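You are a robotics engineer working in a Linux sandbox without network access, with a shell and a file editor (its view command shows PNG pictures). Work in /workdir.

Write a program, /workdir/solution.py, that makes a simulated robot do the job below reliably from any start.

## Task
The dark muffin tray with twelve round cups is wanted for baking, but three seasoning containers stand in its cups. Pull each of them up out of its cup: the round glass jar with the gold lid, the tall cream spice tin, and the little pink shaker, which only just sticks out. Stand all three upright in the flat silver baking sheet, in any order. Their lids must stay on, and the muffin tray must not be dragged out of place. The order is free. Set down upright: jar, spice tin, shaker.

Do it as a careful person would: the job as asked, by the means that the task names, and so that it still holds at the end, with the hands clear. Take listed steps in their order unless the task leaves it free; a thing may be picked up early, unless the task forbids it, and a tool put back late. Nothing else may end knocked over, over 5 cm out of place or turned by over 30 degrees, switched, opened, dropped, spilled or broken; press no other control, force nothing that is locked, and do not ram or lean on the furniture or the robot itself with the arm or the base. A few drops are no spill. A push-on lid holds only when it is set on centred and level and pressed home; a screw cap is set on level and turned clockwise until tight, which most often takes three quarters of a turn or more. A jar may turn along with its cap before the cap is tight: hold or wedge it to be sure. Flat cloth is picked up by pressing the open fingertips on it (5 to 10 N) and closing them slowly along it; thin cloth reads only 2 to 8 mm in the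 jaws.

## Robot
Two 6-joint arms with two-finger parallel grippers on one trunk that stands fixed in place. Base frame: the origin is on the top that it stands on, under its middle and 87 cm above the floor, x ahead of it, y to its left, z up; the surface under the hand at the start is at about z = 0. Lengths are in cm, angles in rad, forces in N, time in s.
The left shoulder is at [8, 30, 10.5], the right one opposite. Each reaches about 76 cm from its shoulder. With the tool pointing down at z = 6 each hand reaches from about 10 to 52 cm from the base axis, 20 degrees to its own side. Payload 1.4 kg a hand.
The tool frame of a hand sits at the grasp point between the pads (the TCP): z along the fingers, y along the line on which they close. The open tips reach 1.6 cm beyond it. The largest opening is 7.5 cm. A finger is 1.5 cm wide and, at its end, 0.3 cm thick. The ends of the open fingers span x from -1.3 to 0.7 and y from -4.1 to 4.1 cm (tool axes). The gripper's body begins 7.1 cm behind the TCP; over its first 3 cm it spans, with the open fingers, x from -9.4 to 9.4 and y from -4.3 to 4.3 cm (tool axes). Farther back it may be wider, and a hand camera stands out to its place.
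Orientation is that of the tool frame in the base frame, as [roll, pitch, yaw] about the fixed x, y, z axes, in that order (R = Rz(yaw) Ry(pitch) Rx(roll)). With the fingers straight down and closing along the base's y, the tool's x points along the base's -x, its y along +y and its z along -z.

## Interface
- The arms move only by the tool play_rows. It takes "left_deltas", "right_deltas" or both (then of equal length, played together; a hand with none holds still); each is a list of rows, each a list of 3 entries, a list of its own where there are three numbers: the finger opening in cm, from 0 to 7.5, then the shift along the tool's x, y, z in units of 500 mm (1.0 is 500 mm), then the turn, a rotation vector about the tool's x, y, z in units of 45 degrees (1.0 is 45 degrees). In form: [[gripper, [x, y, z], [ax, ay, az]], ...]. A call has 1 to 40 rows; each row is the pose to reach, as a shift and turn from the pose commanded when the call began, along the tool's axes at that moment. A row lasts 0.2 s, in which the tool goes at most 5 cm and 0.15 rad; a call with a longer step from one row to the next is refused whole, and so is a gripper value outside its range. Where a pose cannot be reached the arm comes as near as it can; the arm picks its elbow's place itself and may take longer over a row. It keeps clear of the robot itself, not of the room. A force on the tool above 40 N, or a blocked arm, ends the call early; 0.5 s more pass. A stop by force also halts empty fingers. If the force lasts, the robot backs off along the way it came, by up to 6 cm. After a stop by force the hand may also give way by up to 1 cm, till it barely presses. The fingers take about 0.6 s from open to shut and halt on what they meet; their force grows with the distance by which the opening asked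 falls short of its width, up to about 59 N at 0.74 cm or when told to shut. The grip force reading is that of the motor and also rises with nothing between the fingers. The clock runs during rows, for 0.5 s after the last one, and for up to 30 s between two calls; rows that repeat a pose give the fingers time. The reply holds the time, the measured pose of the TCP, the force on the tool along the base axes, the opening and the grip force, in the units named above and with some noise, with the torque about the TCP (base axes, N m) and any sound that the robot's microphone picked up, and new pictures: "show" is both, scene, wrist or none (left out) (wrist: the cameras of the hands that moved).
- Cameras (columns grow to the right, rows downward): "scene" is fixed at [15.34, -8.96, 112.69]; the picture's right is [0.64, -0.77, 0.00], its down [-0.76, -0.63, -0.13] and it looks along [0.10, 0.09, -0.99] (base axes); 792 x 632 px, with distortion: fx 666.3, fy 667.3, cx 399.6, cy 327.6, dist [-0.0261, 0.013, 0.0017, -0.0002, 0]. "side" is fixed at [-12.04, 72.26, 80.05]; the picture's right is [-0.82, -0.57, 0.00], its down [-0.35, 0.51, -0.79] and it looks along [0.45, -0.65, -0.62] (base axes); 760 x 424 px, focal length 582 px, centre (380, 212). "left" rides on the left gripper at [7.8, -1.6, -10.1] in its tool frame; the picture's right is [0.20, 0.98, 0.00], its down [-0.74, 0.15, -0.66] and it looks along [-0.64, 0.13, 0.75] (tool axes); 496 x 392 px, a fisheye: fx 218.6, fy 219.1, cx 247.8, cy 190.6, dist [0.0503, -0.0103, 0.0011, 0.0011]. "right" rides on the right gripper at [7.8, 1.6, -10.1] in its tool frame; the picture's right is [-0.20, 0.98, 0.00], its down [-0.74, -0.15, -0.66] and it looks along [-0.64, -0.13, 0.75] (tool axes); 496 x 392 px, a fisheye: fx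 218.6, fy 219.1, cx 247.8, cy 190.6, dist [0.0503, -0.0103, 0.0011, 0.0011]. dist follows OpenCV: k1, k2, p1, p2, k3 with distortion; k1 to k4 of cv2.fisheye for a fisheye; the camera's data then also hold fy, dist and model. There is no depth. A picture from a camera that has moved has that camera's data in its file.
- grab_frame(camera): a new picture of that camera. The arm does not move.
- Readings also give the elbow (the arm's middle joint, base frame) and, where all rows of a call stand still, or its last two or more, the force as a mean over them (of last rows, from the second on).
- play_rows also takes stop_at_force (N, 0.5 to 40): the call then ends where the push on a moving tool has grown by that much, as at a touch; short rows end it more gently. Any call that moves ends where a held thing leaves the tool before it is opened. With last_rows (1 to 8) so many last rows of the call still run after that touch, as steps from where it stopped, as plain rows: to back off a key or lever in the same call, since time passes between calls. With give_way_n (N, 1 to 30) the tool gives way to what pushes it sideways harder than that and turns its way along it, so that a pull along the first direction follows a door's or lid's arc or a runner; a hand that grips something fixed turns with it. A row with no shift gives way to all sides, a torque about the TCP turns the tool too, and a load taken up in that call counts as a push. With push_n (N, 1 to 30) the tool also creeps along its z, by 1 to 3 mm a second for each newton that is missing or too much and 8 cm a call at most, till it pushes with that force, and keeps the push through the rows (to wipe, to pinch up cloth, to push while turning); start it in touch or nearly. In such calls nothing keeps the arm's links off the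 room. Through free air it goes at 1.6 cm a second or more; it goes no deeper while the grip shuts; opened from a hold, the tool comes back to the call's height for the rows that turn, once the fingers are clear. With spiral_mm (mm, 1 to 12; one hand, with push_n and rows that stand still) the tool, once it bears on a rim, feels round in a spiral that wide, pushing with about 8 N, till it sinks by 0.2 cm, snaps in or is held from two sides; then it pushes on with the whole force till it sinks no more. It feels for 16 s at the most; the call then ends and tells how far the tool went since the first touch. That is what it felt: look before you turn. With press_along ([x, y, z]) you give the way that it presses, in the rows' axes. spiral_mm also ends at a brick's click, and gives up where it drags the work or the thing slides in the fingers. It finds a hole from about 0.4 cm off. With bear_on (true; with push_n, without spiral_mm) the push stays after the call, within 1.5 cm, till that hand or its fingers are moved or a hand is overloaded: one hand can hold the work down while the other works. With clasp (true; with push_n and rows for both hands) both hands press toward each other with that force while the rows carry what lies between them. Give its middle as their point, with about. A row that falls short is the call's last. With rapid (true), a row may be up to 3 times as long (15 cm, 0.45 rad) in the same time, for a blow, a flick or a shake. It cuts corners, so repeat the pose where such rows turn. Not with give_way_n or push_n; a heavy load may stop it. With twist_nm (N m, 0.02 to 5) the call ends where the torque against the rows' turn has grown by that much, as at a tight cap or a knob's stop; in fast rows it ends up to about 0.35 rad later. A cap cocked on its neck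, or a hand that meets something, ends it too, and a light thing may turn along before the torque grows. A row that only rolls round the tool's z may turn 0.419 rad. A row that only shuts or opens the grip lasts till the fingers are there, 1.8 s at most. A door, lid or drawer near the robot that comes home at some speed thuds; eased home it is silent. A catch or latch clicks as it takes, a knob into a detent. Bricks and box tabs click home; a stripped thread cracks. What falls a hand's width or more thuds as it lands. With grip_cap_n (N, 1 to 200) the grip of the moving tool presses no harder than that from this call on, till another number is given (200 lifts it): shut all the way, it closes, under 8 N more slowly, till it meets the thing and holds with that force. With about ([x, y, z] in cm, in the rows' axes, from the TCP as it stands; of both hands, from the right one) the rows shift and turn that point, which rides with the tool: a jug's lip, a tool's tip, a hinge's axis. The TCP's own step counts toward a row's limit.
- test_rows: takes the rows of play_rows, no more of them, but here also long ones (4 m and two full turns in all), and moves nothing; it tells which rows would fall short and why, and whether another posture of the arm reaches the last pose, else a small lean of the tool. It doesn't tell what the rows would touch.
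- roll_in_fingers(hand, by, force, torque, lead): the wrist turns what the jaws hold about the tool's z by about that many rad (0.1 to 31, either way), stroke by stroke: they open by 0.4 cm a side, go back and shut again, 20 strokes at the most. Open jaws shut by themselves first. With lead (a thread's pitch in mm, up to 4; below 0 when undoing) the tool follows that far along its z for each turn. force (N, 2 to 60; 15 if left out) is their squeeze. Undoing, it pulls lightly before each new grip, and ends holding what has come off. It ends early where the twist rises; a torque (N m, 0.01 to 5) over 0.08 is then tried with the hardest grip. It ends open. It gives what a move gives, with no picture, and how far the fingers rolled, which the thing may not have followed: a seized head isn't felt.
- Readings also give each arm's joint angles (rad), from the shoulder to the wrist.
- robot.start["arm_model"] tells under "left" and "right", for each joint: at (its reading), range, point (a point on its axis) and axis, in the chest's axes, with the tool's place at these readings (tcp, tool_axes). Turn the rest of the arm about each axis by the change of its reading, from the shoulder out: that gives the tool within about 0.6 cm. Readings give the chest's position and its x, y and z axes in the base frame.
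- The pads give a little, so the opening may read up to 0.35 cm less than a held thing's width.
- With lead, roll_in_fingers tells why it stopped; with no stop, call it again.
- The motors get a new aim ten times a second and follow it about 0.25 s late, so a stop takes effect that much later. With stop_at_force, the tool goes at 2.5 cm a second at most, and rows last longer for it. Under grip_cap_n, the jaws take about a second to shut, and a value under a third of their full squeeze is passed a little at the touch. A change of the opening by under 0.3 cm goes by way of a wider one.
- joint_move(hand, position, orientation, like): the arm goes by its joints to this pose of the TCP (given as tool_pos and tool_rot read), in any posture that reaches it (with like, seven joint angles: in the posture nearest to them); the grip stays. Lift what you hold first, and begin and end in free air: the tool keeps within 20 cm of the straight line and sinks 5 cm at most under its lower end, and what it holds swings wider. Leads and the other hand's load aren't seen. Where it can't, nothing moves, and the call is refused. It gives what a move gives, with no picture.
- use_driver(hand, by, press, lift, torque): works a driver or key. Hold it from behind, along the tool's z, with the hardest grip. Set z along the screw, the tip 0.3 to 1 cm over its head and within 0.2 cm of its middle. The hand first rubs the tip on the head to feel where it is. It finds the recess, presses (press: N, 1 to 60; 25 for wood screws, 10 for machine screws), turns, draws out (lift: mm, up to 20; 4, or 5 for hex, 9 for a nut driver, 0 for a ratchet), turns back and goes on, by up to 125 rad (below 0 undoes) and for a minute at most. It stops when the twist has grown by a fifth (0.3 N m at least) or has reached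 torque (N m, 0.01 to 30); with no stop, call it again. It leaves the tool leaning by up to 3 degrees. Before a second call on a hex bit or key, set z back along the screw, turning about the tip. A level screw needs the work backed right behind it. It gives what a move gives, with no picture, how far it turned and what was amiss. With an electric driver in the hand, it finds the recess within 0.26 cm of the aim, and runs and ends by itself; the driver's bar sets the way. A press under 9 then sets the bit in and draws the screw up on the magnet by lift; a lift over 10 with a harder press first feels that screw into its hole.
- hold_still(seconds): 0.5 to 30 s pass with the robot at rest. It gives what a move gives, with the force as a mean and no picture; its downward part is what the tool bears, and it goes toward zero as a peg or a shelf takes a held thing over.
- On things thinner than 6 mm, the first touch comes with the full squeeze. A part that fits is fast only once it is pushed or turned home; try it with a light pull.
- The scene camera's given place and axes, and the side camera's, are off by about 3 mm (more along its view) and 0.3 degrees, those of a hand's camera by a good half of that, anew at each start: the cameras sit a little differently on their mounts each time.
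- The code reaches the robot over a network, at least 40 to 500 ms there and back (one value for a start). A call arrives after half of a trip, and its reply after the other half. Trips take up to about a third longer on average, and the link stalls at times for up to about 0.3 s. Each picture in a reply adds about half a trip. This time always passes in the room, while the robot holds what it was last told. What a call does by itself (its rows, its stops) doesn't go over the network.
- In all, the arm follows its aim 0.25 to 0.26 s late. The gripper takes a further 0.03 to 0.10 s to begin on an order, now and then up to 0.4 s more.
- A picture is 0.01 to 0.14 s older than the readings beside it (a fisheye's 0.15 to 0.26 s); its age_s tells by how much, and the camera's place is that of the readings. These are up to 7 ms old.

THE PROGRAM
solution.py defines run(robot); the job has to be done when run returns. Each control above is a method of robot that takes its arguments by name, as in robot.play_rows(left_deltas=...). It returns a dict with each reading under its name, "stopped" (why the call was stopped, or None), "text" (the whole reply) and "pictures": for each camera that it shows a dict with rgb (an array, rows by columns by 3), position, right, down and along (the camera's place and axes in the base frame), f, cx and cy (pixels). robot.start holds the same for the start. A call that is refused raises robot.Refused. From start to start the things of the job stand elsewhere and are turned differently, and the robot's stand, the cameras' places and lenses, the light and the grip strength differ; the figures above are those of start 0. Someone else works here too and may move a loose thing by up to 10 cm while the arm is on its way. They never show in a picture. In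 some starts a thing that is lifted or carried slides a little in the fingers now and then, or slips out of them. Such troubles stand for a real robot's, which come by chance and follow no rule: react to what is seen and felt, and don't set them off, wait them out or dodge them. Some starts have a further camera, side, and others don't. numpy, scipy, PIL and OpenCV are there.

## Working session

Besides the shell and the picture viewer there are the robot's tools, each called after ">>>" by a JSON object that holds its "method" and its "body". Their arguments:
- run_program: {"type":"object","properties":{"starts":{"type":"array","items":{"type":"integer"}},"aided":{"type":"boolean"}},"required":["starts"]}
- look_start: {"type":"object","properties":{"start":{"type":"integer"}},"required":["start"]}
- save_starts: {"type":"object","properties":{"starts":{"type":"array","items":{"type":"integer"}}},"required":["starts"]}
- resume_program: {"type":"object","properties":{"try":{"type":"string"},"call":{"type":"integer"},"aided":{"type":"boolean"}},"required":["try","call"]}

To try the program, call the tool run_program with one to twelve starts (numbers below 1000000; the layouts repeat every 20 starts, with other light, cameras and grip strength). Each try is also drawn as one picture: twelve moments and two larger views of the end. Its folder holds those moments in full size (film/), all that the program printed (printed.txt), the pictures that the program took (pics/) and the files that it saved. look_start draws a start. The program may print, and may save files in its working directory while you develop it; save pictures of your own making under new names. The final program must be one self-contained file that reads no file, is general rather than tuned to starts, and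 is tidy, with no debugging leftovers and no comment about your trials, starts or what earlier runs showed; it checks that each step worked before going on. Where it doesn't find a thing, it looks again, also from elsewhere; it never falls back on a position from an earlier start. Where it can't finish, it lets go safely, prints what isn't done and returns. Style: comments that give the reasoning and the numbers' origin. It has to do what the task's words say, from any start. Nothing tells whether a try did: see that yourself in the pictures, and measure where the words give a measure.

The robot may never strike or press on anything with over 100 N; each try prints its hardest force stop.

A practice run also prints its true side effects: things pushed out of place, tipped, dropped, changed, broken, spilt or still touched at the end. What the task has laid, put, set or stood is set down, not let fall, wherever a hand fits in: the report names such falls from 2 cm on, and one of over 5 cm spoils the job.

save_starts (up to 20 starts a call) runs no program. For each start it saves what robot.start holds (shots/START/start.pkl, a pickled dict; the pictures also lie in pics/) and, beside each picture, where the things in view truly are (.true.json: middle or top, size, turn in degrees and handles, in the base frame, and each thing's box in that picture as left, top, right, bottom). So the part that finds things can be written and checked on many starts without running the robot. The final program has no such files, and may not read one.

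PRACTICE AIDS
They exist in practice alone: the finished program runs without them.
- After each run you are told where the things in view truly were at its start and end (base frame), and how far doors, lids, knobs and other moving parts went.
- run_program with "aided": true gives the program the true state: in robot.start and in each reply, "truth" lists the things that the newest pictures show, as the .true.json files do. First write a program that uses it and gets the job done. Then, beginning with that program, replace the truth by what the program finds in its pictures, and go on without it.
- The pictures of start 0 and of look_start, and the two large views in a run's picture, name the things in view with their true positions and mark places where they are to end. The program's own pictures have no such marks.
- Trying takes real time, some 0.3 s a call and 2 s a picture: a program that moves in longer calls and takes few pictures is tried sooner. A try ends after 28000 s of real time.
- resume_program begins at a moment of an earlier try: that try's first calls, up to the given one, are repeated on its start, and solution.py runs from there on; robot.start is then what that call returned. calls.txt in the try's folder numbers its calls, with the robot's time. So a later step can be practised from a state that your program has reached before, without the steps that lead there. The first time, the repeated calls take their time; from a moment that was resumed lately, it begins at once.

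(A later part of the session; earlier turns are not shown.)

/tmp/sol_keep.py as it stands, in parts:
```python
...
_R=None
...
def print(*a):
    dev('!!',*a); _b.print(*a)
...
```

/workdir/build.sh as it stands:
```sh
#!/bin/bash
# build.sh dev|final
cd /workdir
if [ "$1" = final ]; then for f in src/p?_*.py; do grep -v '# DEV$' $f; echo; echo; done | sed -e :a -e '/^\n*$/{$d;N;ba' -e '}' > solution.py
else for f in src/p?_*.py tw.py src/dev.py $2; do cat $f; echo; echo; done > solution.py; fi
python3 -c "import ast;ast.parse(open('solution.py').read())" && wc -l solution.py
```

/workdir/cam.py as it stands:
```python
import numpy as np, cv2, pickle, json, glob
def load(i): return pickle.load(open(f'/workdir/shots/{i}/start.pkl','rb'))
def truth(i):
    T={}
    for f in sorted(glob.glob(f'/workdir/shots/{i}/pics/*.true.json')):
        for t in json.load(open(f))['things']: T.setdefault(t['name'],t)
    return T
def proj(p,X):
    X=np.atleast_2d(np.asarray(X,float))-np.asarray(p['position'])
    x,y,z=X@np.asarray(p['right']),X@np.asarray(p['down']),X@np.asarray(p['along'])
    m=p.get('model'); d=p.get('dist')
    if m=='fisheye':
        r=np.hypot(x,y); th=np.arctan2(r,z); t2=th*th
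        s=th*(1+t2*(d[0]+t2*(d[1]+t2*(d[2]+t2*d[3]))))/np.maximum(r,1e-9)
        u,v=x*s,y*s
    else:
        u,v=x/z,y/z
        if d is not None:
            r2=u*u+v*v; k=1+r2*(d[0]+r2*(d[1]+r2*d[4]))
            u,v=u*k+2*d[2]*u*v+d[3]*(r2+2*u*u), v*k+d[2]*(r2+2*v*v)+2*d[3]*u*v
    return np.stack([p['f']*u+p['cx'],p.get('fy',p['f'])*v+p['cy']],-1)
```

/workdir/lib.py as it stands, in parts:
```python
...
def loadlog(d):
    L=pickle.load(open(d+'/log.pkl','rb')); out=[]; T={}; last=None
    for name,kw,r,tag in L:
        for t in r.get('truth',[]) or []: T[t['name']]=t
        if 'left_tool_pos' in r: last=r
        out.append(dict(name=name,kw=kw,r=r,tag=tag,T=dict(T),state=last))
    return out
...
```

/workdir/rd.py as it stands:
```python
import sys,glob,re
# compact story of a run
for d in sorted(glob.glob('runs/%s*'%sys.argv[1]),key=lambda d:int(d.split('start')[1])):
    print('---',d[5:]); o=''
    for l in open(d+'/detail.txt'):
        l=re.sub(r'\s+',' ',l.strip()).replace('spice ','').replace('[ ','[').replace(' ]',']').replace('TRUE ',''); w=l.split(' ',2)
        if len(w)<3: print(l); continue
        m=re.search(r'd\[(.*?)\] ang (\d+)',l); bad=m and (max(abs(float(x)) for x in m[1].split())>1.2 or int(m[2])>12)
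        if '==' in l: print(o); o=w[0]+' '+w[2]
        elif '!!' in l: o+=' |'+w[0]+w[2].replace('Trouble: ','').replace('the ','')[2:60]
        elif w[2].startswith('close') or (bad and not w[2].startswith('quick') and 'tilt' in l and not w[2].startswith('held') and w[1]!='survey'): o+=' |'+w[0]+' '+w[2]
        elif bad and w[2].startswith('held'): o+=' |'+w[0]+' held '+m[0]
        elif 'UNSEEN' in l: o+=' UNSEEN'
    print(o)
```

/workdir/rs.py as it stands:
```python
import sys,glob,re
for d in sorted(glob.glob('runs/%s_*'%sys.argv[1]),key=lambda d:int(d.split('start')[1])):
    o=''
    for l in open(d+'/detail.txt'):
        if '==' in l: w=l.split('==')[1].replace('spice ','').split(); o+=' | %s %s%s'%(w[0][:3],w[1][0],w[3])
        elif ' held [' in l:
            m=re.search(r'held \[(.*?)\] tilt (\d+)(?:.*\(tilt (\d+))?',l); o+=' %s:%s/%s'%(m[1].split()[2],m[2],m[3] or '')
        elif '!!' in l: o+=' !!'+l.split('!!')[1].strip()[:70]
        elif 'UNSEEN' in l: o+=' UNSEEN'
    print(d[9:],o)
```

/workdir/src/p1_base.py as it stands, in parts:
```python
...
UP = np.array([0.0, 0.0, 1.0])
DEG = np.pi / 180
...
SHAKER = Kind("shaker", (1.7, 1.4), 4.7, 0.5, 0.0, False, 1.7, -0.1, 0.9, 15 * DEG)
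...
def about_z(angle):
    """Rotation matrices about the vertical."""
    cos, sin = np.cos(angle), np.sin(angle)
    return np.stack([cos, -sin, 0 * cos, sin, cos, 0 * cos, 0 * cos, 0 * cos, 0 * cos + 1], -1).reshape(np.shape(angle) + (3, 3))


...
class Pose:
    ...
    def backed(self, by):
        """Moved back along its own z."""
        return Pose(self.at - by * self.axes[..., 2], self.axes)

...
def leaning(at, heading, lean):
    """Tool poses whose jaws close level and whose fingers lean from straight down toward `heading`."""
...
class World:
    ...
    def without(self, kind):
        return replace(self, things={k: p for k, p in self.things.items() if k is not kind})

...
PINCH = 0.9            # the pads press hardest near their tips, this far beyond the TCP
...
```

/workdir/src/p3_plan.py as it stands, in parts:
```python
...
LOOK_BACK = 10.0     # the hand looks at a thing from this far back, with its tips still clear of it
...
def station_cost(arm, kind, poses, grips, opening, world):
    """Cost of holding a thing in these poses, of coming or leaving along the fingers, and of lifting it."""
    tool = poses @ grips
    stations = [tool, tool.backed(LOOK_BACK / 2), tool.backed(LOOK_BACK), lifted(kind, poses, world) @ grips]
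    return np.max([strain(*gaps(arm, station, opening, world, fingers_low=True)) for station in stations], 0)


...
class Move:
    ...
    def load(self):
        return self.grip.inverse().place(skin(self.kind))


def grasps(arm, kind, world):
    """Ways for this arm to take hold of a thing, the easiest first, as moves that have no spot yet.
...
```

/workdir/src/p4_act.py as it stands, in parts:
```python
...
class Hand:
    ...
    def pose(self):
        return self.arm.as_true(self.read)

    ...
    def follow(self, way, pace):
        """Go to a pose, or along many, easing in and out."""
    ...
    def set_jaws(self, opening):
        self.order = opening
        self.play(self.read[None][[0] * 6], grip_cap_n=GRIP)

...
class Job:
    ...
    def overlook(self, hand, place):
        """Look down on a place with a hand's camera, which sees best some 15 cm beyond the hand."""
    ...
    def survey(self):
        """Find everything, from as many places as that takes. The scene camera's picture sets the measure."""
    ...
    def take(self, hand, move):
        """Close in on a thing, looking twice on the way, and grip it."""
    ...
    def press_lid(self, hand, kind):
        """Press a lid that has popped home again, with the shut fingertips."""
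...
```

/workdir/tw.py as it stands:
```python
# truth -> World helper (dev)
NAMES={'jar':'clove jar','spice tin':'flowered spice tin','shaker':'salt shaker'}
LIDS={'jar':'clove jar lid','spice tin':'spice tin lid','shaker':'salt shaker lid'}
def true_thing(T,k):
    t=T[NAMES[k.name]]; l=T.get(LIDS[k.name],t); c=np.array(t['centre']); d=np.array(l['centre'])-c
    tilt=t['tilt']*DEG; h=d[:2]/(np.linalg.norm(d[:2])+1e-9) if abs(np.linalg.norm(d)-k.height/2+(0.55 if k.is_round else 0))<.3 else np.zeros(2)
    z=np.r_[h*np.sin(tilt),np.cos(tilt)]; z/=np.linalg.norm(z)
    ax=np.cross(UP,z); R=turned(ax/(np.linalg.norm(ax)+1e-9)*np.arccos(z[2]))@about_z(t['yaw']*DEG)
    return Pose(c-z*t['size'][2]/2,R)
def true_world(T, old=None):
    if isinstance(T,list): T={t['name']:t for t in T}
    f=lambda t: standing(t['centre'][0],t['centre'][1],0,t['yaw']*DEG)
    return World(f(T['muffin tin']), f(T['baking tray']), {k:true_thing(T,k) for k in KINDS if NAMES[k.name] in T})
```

```bash
cd /workdir && python3 rd.py 019_ | cut -c1-420
```

```text
--- 019_start130

11 == tin left lean 30 w 3.5 |24 dropped. |30 close tin q 0.27 [46.9 12.2 2.6] d[-0. -0. -0.] ang 1 (tilt 88)
30 == jar left lean 38 w 6.2 |42 dropped. |48 close jar q 0.54 [26.6 13.2 3.2] d[-0. 0.1 -0.] ang 0 (tilt 0) |50 close tin q 0.27 [46.9 12.3 2.6] d[0. -0. -0.] ang 1 (tilt 88)
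50 == jar left lean 40 w 6.2 |91 close tin q 0.27 [46.9 12.3 2.6] d[0. 0. -0.] ang 1 (tilt 88)
91 == shaker left lean 14 w 2.8 |103 dropped. |112 close tin q 0.27 [46.9 12.3 2.6] d[0. -0. -0.] ang 1 (tilt 88) |114 close shaker q 0.28 [42.1 30.2 1.7] d[-0. 0. 0.] ang 2 (tilt 89) |115 Not done: tin does not stand on baking sheet. |115 Not done: shaker does not stand on baking sheet.
--- 019_start131

8 == jar right lean 43 w 6.2 |20 dropped. |26 close jar q 0.13 [28.8 3.3 2.5] d[-0.3 0.4 -0.4] ang 12 (tilt 44)
26 == jar right lean 13 w 6.2
53 == tin right lean 30 w 3.5 |65 dropped. |71 close tin q 0.30 [55.1 -9.3 3.2] d[-0. -0. -0.1] ang 2 (tilt 1)
71 == tin right lean 27 w 3.5
94 == shaker right lean 14 w 2.8 |106 dropped. |113 close shaker q 0.15 [29.6 9.5 1.9] d[-0.2 0. 0.1] ang 1 (tilt 89) |114 Not done: shaker does not stand on baking sheet.
--- 019_start132

8 == jar right lean 43 w 6.2 |20 dropped. |26 close jar q 0.27 [29.9 5.8 4.7] d[0. -0.2 -0.1] ang 1 (tilt 99)
26 == jar left lean 48 w 6.2
52 == tin right lean 29 w 3.5 |64 dropped. |70 close tin q 0.41 [42.6 -18. 3.4] d[0.1 -0. 0.1] ang 1 (tilt 0)
70 == tin right lean 36 w 3.5
93 == shaker right lean 19 w 2.8 |105 dropped. |111 close shaker q 0.16 [34.9 7.4 3.3] d[-0.2 -0.2 0.6] ang 14 (tilt 89) |112 Not done: shaker does not stand on baking sheet.
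--- 019_start133

8 == tin right lean 20 w 3.5 |20 dropped. |26 close tin q 0.28 [47.2 -26.9 2.5] d[0.1 0.1 -0.1] ang 1 (tilt 88)
26 == shaker right lean 10 w 2.8 |38 dropped. |44 close tin q 0.26 [47.2 -26.8 2.5] d[0.1 0.1 -0.1] ang 0 (tilt 88) |46 close shaker q 0.34 [33.6 -8. 1.8] d[-0.1 0.2 0.] ang 0 (tilt 89)
46 == shaker left lean 50 w 3.4 |74 close tin q 0.27 [47.2 -26.9 2.5] d[0.1 0.1 -0.1] ang 0 (tilt 88)
74 == jar left lean 50 w 6.2 |88 dropped. |95 close jar q 0.44 [31.9 -25.8 4.6] d[0. -0.1 -0.1] ang 1 (tilt 72) |97 close tin q 0.26 [47.2 -26.9 2.5] d[0.1 0.1 -0.1] ang 0 (tilt 88)
97 == jar right lean 32 w 6.2 |124 close tin q 0.28 [47.2 -26.9 2.5] d[0.2 0.2 -0.1] ang 0 (tilt 88) |125 Not done: tin does not stand on baking sheet.
--- 019_start134

8 == jar left lean 43 w 6.2 |22 jar has slid down too far to be carried on. |25 dropped. |31 close jar q 0.53 [24.2 -9.2 4.8] d[-0.1 0.2 0.] ang 0 (tilt 72)
31 == shaker left lean 15 w 2.8 |44 dropped. |50 close jar q 0.51 [24.3 -9.3 4.8] d[-0.1 0.2 0.] ang 1 (tilt 72) |53 close shaker q 0.40 [41.7 25.2 2.1] d[0. -0. 0.] ang 0 (tilt 89)
53 == jar right lean 12 w 6.2 |86 close shaker q 0.36 [41.8 25.2 2.1] d[0.1 -0. 0.] ang 1 (tilt 89)
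86 == tin right lean 40 w 3.5 |101 dropped. |107 close tin q 0.32 [40.2 5.9 5.] d[0.1 0. 0.1] ang 178 (tilt 91) |109 close shaker q 0.38 [41.8 25.3 2.1] d[0.1 0. -0.] ang 1 (tilt 89)
109 == tin right lean 39 w 5.0 |113 thing q 0.39 d[0. -0.2 0.1] ang 178 (tilt 91) |115 thing q 0.39 d[0. -0. -0.2] ang 176 (tilt 91) |120 held d[0.1 -0.2 -0.] ang 174 |123 held d[-0.3 0.2 1.3] ang 178 |128 held d[-0.3 0.1 1.1] ang 179 |134 close shaker q 0.33 [41.7 25.3 2.2] d[-0. 0. 0.] ang 0 (tilt 89) |135 Not done: shaker does not stand on baking sheet.
--- 019_start135

8 == tin right lean 20 w 3.5 |20 dropped. |26 close tin q 0.33 [20. 6.9 3.9] d[-0.1 0. -0.] ang 1 (tilt 99)
26 == tin right lean 41 w 5.0
51 == shaker right lean 14 w 2.8 |63 dropped. |69 close shaker q 0.23 [32. 2.7 2.1] d[-0.2 0.1 0.] ang 0 (tilt 89)
69 == jar left lean 39 w 6.2 |81 dropped. |87 close jar q 0.49 [41.8 -13.1 3.1] d[0. 0.1 -0.1] ang 0 (tilt 2) |90 close shaker q 0.22 [32. 2.7 2.1] d[-0.1 0.2 0.] ang 0 (tilt 89)
90 == jar left lean 42 w 6.2 |125 close tin q 0.33 [25. 17.5 0.4] d[-0.1 -0. -0.] ang 0 (tilt 0) |127 close shaker q 0.21 [32. 2.7 2.1] d[-0.1 0.2 0.] ang 0 (tilt 89) |128 Not done: shaker does not stand on baking sheet.
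```

```bash
cd /workdir && ./build.sh dev
```

```text
1732 solution.py
```

>>> {"method": "run_program", "body": {"starts": [1,2,4,5,19,24,39,44,64,134], "aided": true}}

```text
start 1: the program ran to its end; ended at 210 s after 95 calls; force stops 0; side effects: none; picture: runs/020_start1/film.png
truly, at the start (base frame, cm): clove jar middle [27.8, -6.0, 7.9], turned 180.0 degrees; baking sheet top [43.6, 31.9, 0.4], turned -35.0 degrees; flowered spice tin middle [44.3, -14.0, 7.5], turned -180.0 degrees; salt shaker middle [36.0, 2.0, 2.5], turned 180.0 degrees; baking tray middle [43.6, 31.9, 0.9], turned -35.0 degrees; spice tin lid middle [44.3, -14.0, 12.4], turned -180.0 degrees; muffin tin middle [36.0, -10.0, 1.6], turned -90.0 degrees; clove jar lid middle [28.0, -6.0, 12.4], turned 180.0 degrees; salt shaker lid middle [36.0, 2.0, 4.9], turned 180.0 degrees
truly, at the end (base frame, cm): clove jar middle [46.3, 24.3, 5.3], turned -108.0 degrees; baking sheet top [43.6, 31.9, 0.4], turned -35.0 degrees; flowered spice tin middle [44.2, 34.6, 5.0], turned -175.0 degrees; salt shaker middle [31.3, 33.8, 2.5], turned -170.0 degrees; salt shaker lid middle [31.3, 33.8, 4.9], turned -170.0 degrees; spice tin lid middle [44.2, 34.6, 9.8], turned -175.0 degrees

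start 2: the program ran to its end; ended at 223 s after 86 calls; force stops 0; side effects: none; picture: runs/020_start2/film.png
truly, at the start (base frame, cm): clove jar middle [44.0, 11.0, 7.9], turned 0.0 degrees; baking sheet top [30.9, -26.0, 0.4], turned -100.0 degrees; flowered spice tin middle [27.5, 19.0, 7.5], turned 0.0 degrees; salt shaker middle [35.8, 3.0, 2.5], turned 0.0 degrees; baking tray middle [30.9, -26.0, 0.9], turned -100.0 degrees; spice tin lid middle [27.5, 19.0, 12.4], turned 0.0 degrees; clove jar lid middle [43.8, 11.0, 12.4], turned 0.0 degrees; muffin tin middle [35.8, 15.0, 1.6], turned 90.0 degrees; salt shaker lid middle [35.8, 3.0, 4.9], turned 0.0 degrees
truly, at the end (base frame, cm): clove jar middle [37.5, -16.0, 5.3], turned -60.0 degrees; baking sheet top [30.9, -26.0, 0.4], turned -100.0 degrees; flowered spice tin middle [28.0, -21.2, 5.0], turned -68.0 degrees; salt shaker middle [25.7, -11.3, 2.5], turned -1.0 degrees; spice tin lid middle [28.0, -21.2, 9.8], turned -68.0 degrees; baking tray middle [30.9, -26.0, 0.9], turned -100.0 degrees

start 4: the program ran to its end; ended at 253 s after 89 calls; force stops 0; side effects: none; picture: runs/020_start4/film.png
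truly, at the start (base frame, cm): clove jar middle [25.7, -11.0, 7.9], turned 180.0 degrees; baking sheet top [35.9, 23.4, 0.4], turned -5.0 degrees; flowered spice tin middle [42.2, -19.0, 7.5], turned -180.0 degrees; salt shaker middle [33.9, -3.0, 2.5], turned 180.0 degrees; spice tin lid middle [42.2, -19.0, 12.4], turned -180.0 degrees; baking tray middle [35.9, 23.4, 0.9], turned -5.0 degrees; muffin tin middle [33.9, -15.0, 1.6], turned -90.0 degrees; clove jar lid middle [25.9, -11.0, 12.4], turned 180.0 degrees; salt shaker lid middle [33.9, -3.0, 4.9], turned 180.0 degrees
truly, at the end (base frame, cm): clove jar middle [25.1, 23.9, 5.3], turned -141.0 degrees; baking sheet top [35.9, 23.4, 0.4], turned -5.0 degrees; flowered spice tin middle [35.9, 19.0, 5.0], turned -107.0 degrees; salt shaker middle [36.6, 28.8, 2.5], turned 116.0 degrees; clove jar lid middle [25.1, 23.9, 9.8], turned -141.0 degrees; salt shaker lid middle [36.6, 28.8, 4.9], turned 116.0 degrees

start 5: the program ran to its end; ended at 216 s after 93 calls; force stops 0; side effects: none; picture: runs/020_start5/film.png
truly, at the start (base frame, cm): clove jar middle [21.8, -24.4, 7.9], turned 180.0 degrees; baking sheet top [43.4, 13.7, 0.4], turned -13.0 degrees; flowered spice tin middle [38.3, -32.4, 7.5], turned -180.0 degrees; salt shaker middle [30.0, -16.4, 2.5], turned 180.0 degrees; spice tin lid middle [38.3, -32.4, 12.4], turned -180.0 degrees; salt shaker lid middle [30.0, -16.4, 4.9], turned 180.0 degrees; muffin tin middle [30.0, -28.4, 1.6], turned -90.0 degrees; clove jar lid middle [22.0, -24.4, 12.4], turned 180.0 degrees; baking tray middle [43.4, 13.7, 0.9], turned -13.0 degrees
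truly, at the end (base frame, cm): clove jar middle [36.7, 19.7, 5.3], turned -126.0 degrees; baking sheet top [43.4, 13.7, 0.4], turned -13.0 degrees; flowered spice tin middle [45.4, 10.6, 5.0], turned -119.0 degrees; salt shaker middle [35.3, 7.1, 2.5], turned -127.0 degrees; muffin tin middle [30.0, -28.4, 1.6], turned -90.0 degrees

start 19: the program ran to its end; ended at 268 s after 120 calls; force stops 0; side effects: none; picture: runs/020_start19/film.png
truly, at the start (base frame, cm): clove jar middle [21.8, -19.1, 7.9], turned 180.0 degrees; baking sheet top [40.5, 15.3, 0.4], turned 164.0 degrees; flowered spice tin middle [38.3, -27.1, 7.5], turned -180.0 degrees; salt shaker middle [30.0, -11.1, 2.5], turned 180.0 degrees; spice tin lid middle [38.3, -27.1, 12.4], turned -180.0 degrees; muffin tin middle [30.0, -23.1, 1.6], turned -90.0 degrees; clove jar lid middle [22.0, -19.1, 12.4], turned 180.0 degrees; baking tray middle [40.5, 15.3, 0.9], turned 164.0 degrees; salt shaker lid middle [30.0, -11.1, 4.9], turned 180.0 degrees
truly, at the end (base frame, cm): clove jar middle [36.5, 20.3, 5.3], turned -122.0 degrees; baking sheet top [40.5, 15.3, 0.4], turned 164.0 degrees; flowered spice tin middle [39.9, 10.6, 5.0], turned -130.0 degrees; salt shaker middle [28.3, 13.1, 2.5], turned -117.0 degrees; muffin tin middle [30.0, -23.1, 1.6], turned -90.0 degrees
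Trouble: the jar has slid down too far to be carried on.

start 24: the program ran to its end; ended at 246 s after 91 calls; force stops 0; side effects: none; picture: runs/020_start24/film.png
truly, at the start (base frame, cm): clove jar middle [25.7, -11.0, 7.9], turned 180.0 degrees; baking sheet top [35.9, 23.4, 0.4], turned -5.0 degrees; flowered spice tin middle [42.2, -19.0, 7.5], turned -180.0 degrees; salt shaker middle [33.9, -3.0, 2.5], turned 180.0 degrees; spice tin lid middle [42.2, -19.0, 12.4], turned -180.0 degrees; baking tray middle [35.9, 23.4, 0.9], turned -5.0 degrees; muffin tin middle [33.9, -15.0, 1.6], turned -90.0 degrees; clove jar lid middle [25.9, -11.0, 12.4], turned 180.0 degrees; salt shaker lid middle [33.9, -3.0, 4.9], turned 180.0 degrees
truly, at the end (base frame, cm): clove jar middle [24.8, 23.7, 5.3], turned -135.0 degrees; baking sheet top [35.9, 23.4, 0.4], turned -5.0 degrees; flowered spice tin middle [35.2, 18.9, 5.0], turned -106.0 degrees; salt shaker middle [42.6, 25.8, 2.5], turned 114.0 degrees; clove jar lid middle [24.8, 23.7, 9.8], turned -135.0 degrees

start 39: the program ran to its end; ended at 236 s after 100 calls; force stops 0; side effects: none; picture: runs/020_start39/film.png
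truly, at the start (base frame, cm): clove jar middle [21.8, -19.1, 7.9], turned 180.0 degrees; baking sheet top [40.5, 15.3, 0.4], turned 164.0 degrees; flowered spice tin middle [38.3, -27.1, 7.5], turned -180.0 degrees; salt shaker middle [30.0, -11.1, 2.5], turned 180.0 degrees; spice tin lid middle [38.3, -27.1, 12.4], turned -180.0 degrees; muffin tin middle [30.0, -23.1, 1.6], turned -90.0 degrees; clove jar lid middle [22.0, -19.1, 12.4], turned 180.0 degrees; baking tray middle [40.5, 15.3, 0.9], turned 164.0 degrees; salt shaker lid middle [30.0, -11.1, 4.9], turned 180.0 degrees
truly, at the end (base frame, cm): clove jar middle [45.6, 16.0, 5.3], turned 152.0 degrees; baking sheet top [40.5, 15.3, 0.4], turned 164.0 degrees; flowered spice tin middle [34.0, 12.4, 5.0], turned -125.0 degrees; salt shaker middle [31.6, 22.9, 2.5], turned 177.0 degrees; salt shaker lid middle [31.8, 23.0, 4.9], turned 178.0 degrees; muffin tin middle [30.0, -23.1, 1.6], turned -90.0 degrees

start 44: the program ran to its end; ended at 226 s after 92 calls; force stops 0; side effects: none; picture: runs/020_start44/film.png
truly, at the start (base frame, cm): clove jar middle [25.7, -11.0, 7.9], turned 180.0 degrees; baking sheet top [35.9, 23.4, 0.4], turned -5.0 degrees; flowered spice tin middle [42.2, -19.0, 7.5], turned -180.0 degrees; salt shaker middle [33.9, -3.0, 2.5], turned 180.0 degrees; spice tin lid middle [42.2, -19.0, 12.4], turned -180.0 degrees; baking tray middle [35.9, 23.4, 0.9], turned -5.0 degrees; muffin tin middle [33.9, -15.0, 1.6], turned -90.0 degrees; clove jar lid middle [25.9, -11.0, 12.4], turned 180.0 degrees; salt shaker lid middle [33.9, -3.0, 4.9], turned 180.0 degrees
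truly, at the end (base frame, cm): clove jar middle [31.4, 19.6, 5.3], turned -152.0 degrees; baking sheet top [35.9, 23.4, 0.4], turned -5.0 degrees; flowered spice tin middle [42.2, 18.6, 5.0], turned -97.0 degrees; salt shaker middle [22.1, 16.3, 2.5], turned -93.0 degrees
Trouble: the jar has slid down too far to be carried on.

start 64: the program ran to its end; ended at 220 s after 94 calls; force stops 0; side effects: none; picture: runs/020_start64/film.png
truly, at the start (base frame, cm): clove jar middle [25.7, -11.0, 7.9], turned 180.0 degrees; baking sheet top [35.9, 23.4, 0.4], turned -5.0 degrees; flowered spice tin middle [42.2, -19.0, 7.5], turned -180.0 degrees; salt shaker middle [33.9, -3.0, 2.5], turned 180.0 degrees; spice tin lid middle [42.2, -19.0, 12.4], turned -180.0 degrees; baking tray middle [35.9, 23.4, 0.9], turned -5.0 degrees; muffin tin middle [33.9, -15.0, 1.6], turned -90.0 degrees; clove jar lid middle [25.9, -11.0, 12.4], turned 180.0 degrees; salt shaker lid middle [33.9, -3.0, 4.9], turned 180.0 degrees
truly, at the end (base frame, cm): clove jar middle [32.1, 28.0, 5.3], turned -94.0 degrees; baking sheet top [35.9, 23.4, 0.4], turned -5.0 degrees; flowered spice tin middle [40.4, 19.5, 5.0], turned -109.0 degrees; salt shaker middle [29.7, 19.0, 2.5], turned 153.0 degrees; clove jar lid middle [32.1, 28.0, 9.8], turned -94.0 degrees

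start 134: the program ran to its end; ended at 224 s after 99 calls; force stops 0; side effects: none; picture: runs/020_start134/film.png
truly, at the start (base frame, cm): clove jar middle [25.5, -11.0, 7.9], turned 180.0 degrees; baking sheet top [38.5, 30.2, 0.4], turned -36.0 degrees; flowered spice tin middle [42.0, -19.0, 7.5], turned -180.0 degrees; salt shaker middle [33.7, -3.0, 2.5], turned 180.0 degrees; spice tin lid middle [42.0, -19.0, 12.4], turned -180.0 degrees; baking tray middle [38.5, 30.2, 0.9], turned -36.0 degrees; muffin tin middle [33.7, -15.0, 1.6], turned -90.0 degrees; clove jar lid middle [25.7, -11.0, 12.4], turned 180.0 degrees; salt shaker lid middle [33.7, -3.0, 4.9], turned 180.0 degrees
truly, at the end (base frame, cm): clove jar middle [37.6, 30.7, 5.3], turned -124.0 degrees; baking sheet top [38.5, 30.2, 0.4], turned -36.0 degrees; flowered spice tin middle [43.5, 21.4, 5.0], turned -127.0 degrees; salt shaker middle [26.9, 32.3, 2.5], turned -114.0 degrees; salt shaker lid middle [26.9, 32.3, 4.9], turned -114.0 degrees; clove jar lid middle [37.6, 30.7, 9.8], turned -124.0 degrees
```

```bash
cd /workdir && python3 rs.py 020; sed -n '/== shaker/,/survey/p' runs/020_start39/detail.txt | cut -c1-170 | tail -32; python3 - <<'EOF'
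from lib import *
L=loadlog('runs/020_start39')
for i,e in enumerate(L):
    if e['r'].get('heard'): print(i,e['tag'],e['r']['heard'])
    if e['name']=='grab_frame' and i>20:
        T=e['T']; a,b=T['salt shaker'],T['salt shaker lid']
        if a['centre'][2]!=2.5 or abs(a['centre'][0]-30)>.2: print(i,e['tag'],a['centre'],a['tilt'],a['yaw'],b['centre'],b['tilt'],b['yaw'])
EOF
```

```text
start1  | tin l50 3.7:1/0 3.7:1/0 3.7:0/1 3.6:0/1 3.6:1/1 | jar l43 5.:2/2 4.9:1/2 5.:1/1 5.:0/1 4.8:2/1 4.8:3/1 5.:1/1 | sha l15 2.4:2/0 3.6:1/3 3.5:0/2 3.5:1/2
start2  | tin l30 4.1:0/0 4.:0/0 4.1:0/0 4.1:2/0 | jar l41 4.9:3/1 5.:3/1 5.:1/0 4.8:2/1 4.7:4/2 5.:0/1 | sha r15 2.5:2/0 2.5:0/0 2.5:0/1
start4  | jar r38 5.:1/2 5.:1/2 5.:0/1 4.8:4/1 4.7:4/1 4.9:1/0 | sha l19 2.5:2/0 2.6:0/0 2.5:0/2 2.5:0/2 | tin r36 5.9:0/1 5.9:1/1 5.9:0/0 5.8:1/0 5.8:2/0
start5  | sha r14 2.5:2/0 3.6:1/3 3.6:1/3 3.6:0/1 3.5:1/1 | jar l44 4.8:2/2 4.8:2/2 4.8:2/2 4.8:2/2 4.9:1/1 4.9:1/1 4.8:0/0 4.8:1/0 | tin r29 3.9:1/0 3.9:0/0 3.8:1/1 3.8:2/0
start19  | tin r25 3.8:2/1 3.8:2/0 4.2:1/2 4.3:1/2 | jar l45 4.9:2/2 7.7:1/0 !!Trouble: the jar has slid down too far to be carried on. 7.7:1/0 7.7:0/0 7.7:0/0 7.7:0/0 7.7:0/0 | sha r14 2.6:2/0 2.6:1/0 2.8:3/6 3.:0/5 | jar l45 5.1:0/0 5.1:0/1 5.2:0/0 5.2:1/0 5.2:0/0 5.2:0/0 5.2:1/1
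start24  | jar r43 5.5:1/1 5.5:1/1 5.9:0/0 5.8:2/0 5.8:2/0 5.9:2/0 | tin r34 4.3:0/1 4.5:0/3 5.3:2/6 5.4:1/6 5.4:0/7 5.5:0/7 | sha l19 2.6:1/0 2.6:0/0 2.7:0/2 2.6:0/2
start39  | tin r20 5.9:13/12 5.8:9/12 6.3:5/6 6.3:1/2 6.3:0/1 | jar l39 5.1:2/2 5.1:1/1 5.7:2/1 5.7:2/1 5.8:1/1 5.7:1/1 5.7:1/1 5.7:2/1 | sha l29 3.:2/0 3.:2/0 3.5:2/5 3.5:3/5
start44  | jar r39 5.:1/2 5.:0/1 4.9:0/1 5.:0/1 9.2:1/0 !!Trouble: the jar has slid down too far to be carried on. 9.2:1/0 9.2:0/0 9.2:0/1 9.2:0/0 | tin r45 3.7:1/0 3.9:0/0 4.:0/1 4.:0/1 | sha r20 2.4:1/0 2.6:0/2 2.6:1/2 2.7:0/2
start64  | sha l15 2.6:3/0 3.2:4/9 3.3:4/9 | jar l40 6.7:9/9 6.7:10/9 6.7:8/7 6.7:6/5 6.5:2/3 6.6:1/2 6.6:1/0 6.6:2/0 6.7:0/0 | tin r39 4.2:2/3 4.6:1/3 4.6:0/3 4.6:0/1
start134  | jar l43 5.2:1/1 5.2:1/1 5.1:1/1 4.9:2/0 5.:2/0 4.9:1/0 5.:2/0 4.9:4/1 | tin r45 5.8:8/5 5.8:7/5 5.8:3/1 5.8:1/1 5.8:1/2 | sha l15 2.5:2/0 2.5:2/0 2.6:1/1 2.6:1/1
 70 survey == shaker left lean 29 w 2.8 
 71 pre    l t172 [ 25.  -11.7  12.2] err [0.71 0.26 0.07] 0.6 F [-1.4, 4.2, -0.6] op 3.69 g 0.0  
 73 pre    look 0.87 [0.2  0.22 0.1 ] [-0.4 -0.7  0.7]
 73 pre    thing q 0.40 TRUE d[0.  0.1 0.1] ang 0 (tilt 0)
 74 mid    l t176 [ 26.6 -12.1   8.3] err [-0.04 -0.12 -0.02] 0.3 F [-0.1, -0.3, 0.7] op 3.69 g 0.0  
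 75 mid    look 0.80 [-0.13 -0.03  0.01] [-0.1 -0.1  0. ]
 75 mid    thing q 0.41 TRUE d[0.1 0.2 0.1] ang 0 (tilt 0)
 76 in     l t179 [ 28.8 -11.7   4.5] err [-0.03  0.04  0.07] 0.1 F [1.3, -3.3, 1.2] op 3.69 g 0.0  
 77 in     l t180 [ 29.5 -11.6   3.5] err [ 0.1   0.05 -0.  ] 0.3 F [-0.4, 0.8, 0.9] op 3.69 g 0.0  
 78 grip   l t182 [ 29.4 -11.6   3.5] err [-0.01 -0.02 -0.04] 0.2 F [0.1, -2.8, 4.0] op 2.73 g 57.2  
 79 lift   l t185 [ 29.5 -11.7   8.6] err [ 0.07 -0.04 -0.09] 0.2 F [-1.8, 6.4, -2.7] op 2.73 g 56.5  
 80 lift   held [-0.3  0.1  3. ] tilt 2 TRUE d[0.  0.2 0.1] ang 2 (tilt 0)
 81 carry  l t188 [25.6  7.9  8.2] err [-0.03  0.15 -0.02] 0.7 F [0.7, -3.6, 1.2] op 2.73 g 57.1  
 82 carry  held [-0.2  0.1  3. ] tilt 2 TRUE d[ 0.1  0.2 -0.2] ang 2 (tilt 0)
 83 carry  l t192 [30.2 22.7  7. ] err [-0.18 -0.05 -0.17] 0.4 F [-2.7, -0.1, -1.3] op 2.71 g 56.7  
 84 carry  held [-0.2  0.1  3.5] tilt 2 TRUE d[-0.1  0.2 -0.4] ang 3 (tilt 5)
 86 down   l t196 [30.5 22.6  5.6] err [ 0.15 -0.13  0.19] 0.2 F [-0.6, -0.5, 2.2] op 2.71 g 56.8  
 87 down   l t198 [30.6 22.7  5.2] err [0.09 0.05 0.  ] 0.1 F [-0.1, -0.4, 1.1] op 2.71 g 57.1  
 88 down   l t199 [30.6 22.7  4.8] err [-0.06  0.   -0.04] 0.0 F [-0.5, -0.2, 0.3] op 2.71 g 56.9  
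 89 down   l t200 [30.6 22.7  4.4] err [-0.01  0.01  0.05] 0.0 F [0.7, -0.5, 1.6] op 2.71 g 56.7  
 90 down   l t201 [30.6 22.7  4. ] err [ 0.03 -0.02 -0.03] 0.2 F [0.2, -0.7, 1.5] op 2.71 g 56.7  
 91 down   l t202 [30.6 22.7  3.7] err [-0.03  0.03  0.05] 0.0 F [0.2, -0.1, 0.6] op 2.71 g 57.1  
 92 down   l t203 [30.6 22.6  3.5] err [ 0.09 -0.08  0.25] 0.2 F [-3.8, -0.4, 14.1] op 2.71 g 57.5  
 93 down   held [-0.3  0.1  3.5] tilt 3 TRUE d[-0.1  0.2 -0.6] ang 2 (tilt 5)
 94 down   l t206 [30.6 22.7  3.2] err [-0.03  0.1  -0.28] 0.3 F [-1.4, 0.1, 2.2] op 4.71 g 0.1  
 95 back   l t209 [25.4 22.8 11.5] err [ 0.13 -0.14 -0.17] 0.8 F [1.2, 1.2, -2.3] op 4.71 g 0.1  
 96 survey l t214 [10.6 57.5 23.4] err [-0.21 -0.05  0.37] 0.7 F [0.6, -2.0, -1.7] op 4.71 g 0.0  
78 grip pop
80 lift [30.1, -11.2, 7.6] 0 -177.0 [30.1, -11.1, 10.0] 0 -177.0
82 carry [26.1, 8.4, 7.4] 1 -179.0 [26.1, 8.5, 9.8] 1 -179.0
84 carry [31.0, 23.0, 6.0] 6 177.0 [30.8, 23.0, 8.4] 7 177.0
85 carry [31.0, 23.0, 6.0] 6 177.0 [30.8, 23.0, 8.4] 7 177.0
93 down [31.5, 23.0, 2.7] 6 177.0 [31.2, 23.1, 5.0] 7 177.0
94 down snap
97 survey [31.6, 22.9, 2.5] 0 177.0 [31.8, 23.0, 4.9] 0 178.0
99 survey [31.6, 22.9, 2.5] 0 177.0 [31.8, 23.0, 4.9] 0 178.0
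```

```bash
cd /workdir && cat > t_pop.py <<'EOF'
import sys,glob,re,pickle
for d in sorted(sum((glob.glob('runs/%s_*'%p) for p in sys.argv[1:]),[])):
    try: L=pickle.load(open(d+'/log.pkl','rb'))
    except Exception: continue
    heard={i:e[2].get('heard') for i,e in enumerate(L) if e[2].get('heard')}
    segs=[]
    for l in open(d+'/detail.txt'):
        if '==' in l: segs.append([int(l.split()[0]),l.split('==')[1].replace('spice ','').split(),[]])
        elif ' held [' in l: segs[-1][2].append(re.search(r'held \[(.*?)\]',l)[1].split()[2])
    for j,s in enumerate(segs):
        end=segs[j+1][0] if j+1<len(segs) else 1e9
        h=['%s@%s'%(v,L[i][3]) for i,v in heard.items() if s[0]<i<=end]
        if h or (s[1][0]=='shaker' and s[2] and (max(map(float,s[2]))>2.85)): print(d[5:],s[1][0],'lean',s[1][3],'w',s[1][5],' '.join(s[2]),*h)
EOF
python3 t_pop.py 016 017 020
```

```text
016_start102 shaker lean 15 w 2.8 3.3 3.2 3.4 3.4
016_start106 shaker lean 15 w 2.8 3.1 3.1 3.2
016_start108 shaker lean 14 w 2.8 2.7 2.9 2.9 2.9
016_start110 shaker lean 15 w 2.8 3.2 3.5 3.5 3.5
017_start102 shaker lean 15 w 2.8 2.5 2.5 2.9
017_start111 shaker lean 10 w 2.8 2.6 2.7 3. 3.
017_start115 shaker lean 14 w 2.8 3.2 3.2 3.2
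017_start116 shaker lean 16 w 2.8 2.6 2.6 3.2 3.2
020_start1 shaker lean 15 w 2.8 2.4 3.6 3.5 3.5
020_start19 shaker lean 14 w 2.8 2.6 2.6 2.8 3.
020_start39 shaker lean 29 w 2.8 3. 3. 3.5 3.5 pop@grip snap@down
020_start5 shaker lean 14 w 2.8 2.5 3.6 3.6 3.6 3.5
020_start64 shaker lean 15 w 2.8 2.6 3.2 3.3
```

```bash
cd /workdir && cat > src/x7.py <<'EOF'
# experiment: grip the shaker at various heights and leans
def _work(self):
    self.survey()
    for hand in self.hands.values(): self.overlook(hand,self.world.tray.at)
    arms=[h.arm for h in self.hands.values()]; k=SHAKER
    best=min((g for a in arms for g in grasps(a,k,self.world)),key=lambda m:m.cost); hand=self.hands[best.arm.side]
    heading=np.arctan2(best.grip.axes[1,2],best.grip.axes[0,2]); out=[]
    for hold,lean in ((1.7,15),(1.7,25),(2.0,15),(2.0,25),(2.0,32),(2.3,10),(2.3,20),(2.3,30),(2.6,15),(2.6,30),(2.9,15)):
        grip=leaning(UP*hold-k.short*about_z(heading)[:,0],heading,lean*DEG).backed(PINCH)
        m=replace(best,grip=grip)
        c=station_cost(hand.arm,k,self.world.things[k],grip,m.opening,self.world.without(k))
        if not np.isfinite(c): out.append('%.1f/%d:inf'%(hold,lean)); continue
        n=len(_R.log)
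        self.take(hand,m); hand.set_jaws(m.opening); hand.follow(hand.pose.backed(LOOK_BACK),1.5)
        out.append('%.1f/%d:%s'%(hold,lean,','.join(str(e[2].get('heard')) for e in _R.log[n:] if e[2].get('heard')) or '-'))
        if hand.heard_pop: self.press_lid(hand,k); out.append('pressed' if not hand.heard_pop else 'STILL')
        if hand.heard_pop: break
    print(*out); self.unseen=set(); self.left_to_do=lambda:[]
Job.work=_work
EOF
./build.sh dev src/x7.py; cat t_plan.py
```

```text
1753 solution.py
from lib import *
from multiprocessing import Pool
def one(i):
    s=load(i); w=true_world(truth(i)); arms=[Linkage(h,s) for h in ('left','right')]
    o=[]; left=list(KINDS); ts=[]
    while left:
        t=time.process_time(); P=plan(arms,left,w); ts.append(time.process_time()-t)
        if not P: o.append('NONE'); break
        m=P[0]; k=m.kind; g=w.things[k]@m.grip; z=g.axes[:,2]; a=lifted(k,w.things[k],w)@m.grip
        c,r=carry_route(m,a,w.without(k)); gp=gaps(m.arm,r,m.width,w.without(k))[2].min(); g0=gaps(m.arm,g,m.opening,w.without(k),True)
        o.append('%s %s c%.0f/%.0f ln%.0f z%.1f w%.1f h%.0f L%.0f g%.1f/%.1f'%(k.name[:3],m.arm.side[0],m.cost,c,np.arccos(-z[2])/DEG,m.grip.backed(0 if k.is_round else -PINCH).at[2],m.width,(r@m.grip.inverse()).at[:,2].max(),np.linalg.norm(np.diff(r.at,axis=0),axis=1).sum(),g0[2],gp))
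        w=w.with_thing(k,m.spot); left.remove(k)
    return '%d %.0fs '%(i,ts[0])+' | '.join(o)
with Pool(4) as p: print('\n'.join(p.map(one,range(20))))
```

>>> {"method": "run_program", "body": {"starts": [39,2,12], "aided": true}}

```text
start 39: the program ran to its end; ended at 107 s after 48 calls; force stops 0; side effects: none; picture: runs/021_start39/film.png
truly, at the start (base frame, cm): clove jar middle [21.8, -19.1, 7.9], turned 180.0 degrees; baking sheet top [40.5, 15.3, 0.4], turned 164.0 degrees; flowered spice tin middle [38.3, -27.1, 7.5], turned -180.0 degrees; salt shaker middle [30.0, -11.1, 2.5], turned 180.0 degrees; spice tin lid middle [38.3, -27.1, 12.4], turned -180.0 degrees; muffin tin middle [30.0, -23.1, 1.6], turned -90.0 degrees; clove jar lid middle [22.0, -19.1, 12.4], turned 180.0 degrees; baking tray middle [40.5, 15.3, 0.9], turned 164.0 degrees; salt shaker lid middle [30.0, -11.1, 4.9], turned 180.0 degrees
truly, at the end (base frame, cm): clove jar middle [21.8, -19.1, 7.9], turned 180.0 degrees; baking sheet top [40.5, 15.3, 0.4], turned 164.0 degrees; flowered spice tin middle [38.3, -27.2, 7.6], turned 180.0 degrees; salt shaker middle [30.0, -11.4, 2.5], turned -179.0 degrees; salt shaker lid middle [30.0, -11.4, 4.9], turned -178.0 degrees; clove jar lid middle [22.0, -19.1, 12.4], turned 180.0 degrees; muffin tin middle [30.0, -23.2, 1.6], turned -90.0 degrees; spice tin lid middle [38.3, -27.2, 12.5], turned 180.0 degrees; baking tray middle [40.5, 15.3, 0.9], turned 164.0 degrees
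1.7/15:inf 1.7/25:inf 2.0/15:inf 2.0/25:inf 2.0/32:inf 2.3/10:- 2.3/20:- 2.3/30:inf 2.6/15:- 2.6/30:inf 2.9/15:-

start 2: the program ran to its end; ended at 164 s after 69 calls; force stops 0; side effects: none; picture: runs/021_start2/film.png
truly, at the start (base frame, cm): clove jar middle [44.0, 11.0, 7.9], turned 0.0 degrees; baking sheet top [30.9, -26.0, 0.4], turned -100.0 degrees; flowered spice tin middle [27.5, 19.0, 7.5], turned 0.0 degrees; salt shaker middle [35.8, 3.0, 2.5], turned 0.0 degrees; baking tray middle [30.9, -26.0, 0.9], turned -100.0 degrees; spice tin lid middle [27.5, 19.0, 12.4], turned 0.0 degrees; clove jar lid middle [43.8, 11.0, 12.4], turned 0.0 degrees; muffin tin middle [35.8, 15.0, 1.6], turned 90.0 degrees; salt shaker lid middle [35.8, 3.0, 4.9], turned 0.0 degrees
truly, at the end (base frame, cm): clove jar middle [44.0, 11.0, 7.9], turned 0.0 degrees; baking sheet top [30.9, -26.0, 0.4], turned -100.0 degrees; flowered spice tin middle [27.5, 18.9, 7.6], turned 0.0 degrees; salt shaker middle [35.8, 2.8, 2.5], turned 4.0 degrees; salt shaker lid middle [35.9, 2.8, 4.9], turned 5.0 degrees; clove jar lid middle [43.8, 10.9, 12.4], turned 0.0 degrees; muffin tin middle [35.8, 15.0, 1.6], turned 90.0 degrees; spice tin lid middle [27.5, 18.9, 12.5], turned 0.0 degrees; baking tray middle [30.9, -26.0, 0.9], turned -100.0 degrees
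1.7/15:inf 1.7/25:inf 2.0/15:inf 2.0/25:- 2.0/32:inf 2.3/10:inf 2.3/20:- 2.3/30:pop,snap 2.6/15:- 2.6/30:pop,snap 2.9/15:pop,snap

start 12: the program ran to its end; ended at 177 s after 88 calls; force stops 0; side effects: none; picture: runs/021_start12/film.png
truly, at the start (base frame, cm): clove jar middle [30.1, -11.0, 7.9], turned 180.0 degrees; baking sheet top [36.0, 20.0, 0.4], turned -6.0 degrees; flowered spice tin middle [46.6, -19.0, 7.5], turned -180.0 degrees; salt shaker middle [38.3, -3.0, 2.5], turned 180.0 degrees; spice tin lid middle [46.6, -19.0, 12.4], turned -180.0 degrees; baking tray middle [36.0, 20.0, 0.9], turned -6.0 degrees; muffin tin middle [38.3, -15.0, 1.6], turned -90.0 degrees; clove jar lid middle [30.3, -11.0, 12.4], turned 180.0 degrees; salt shaker lid middle [38.3, -3.0, 4.9], turned 180.0 degrees
truly, at the end (base frame, cm): clove jar middle [30.1, -11.1, 7.9], turned 180.0 degrees; baking sheet top [36.0, 20.0, 0.4], turned -6.0 degrees; flowered spice tin middle [46.6, -19.1, 7.6], turned -180.0 degrees; salt shaker middle [38.3, -3.2, 2.5], turned 171.0 degrees; salt shaker lid middle [38.4, -3.2, 4.9], turned 171.0 degrees; clove jar lid middle [30.3, -11.0, 12.4], turned 180.0 degrees; muffin tin middle [38.3, -15.1, 1.6], turned -90.0 degrees; spice tin lid middle [46.6, -19.1, 12.5], turned -180.0 degrees; baking tray middle [36.0, 20.0, 0.9], turned -6.0 degrees
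1.7/15:- 1.7/25:inf 2.0/15:- 2.0/25:- 2.0/32:inf 2.3/10:- 2.3/20:pop,snap 2.3/30:inf 2.6/15:pop,snap 2.6/30:pop,snap 2.9/15:-
```

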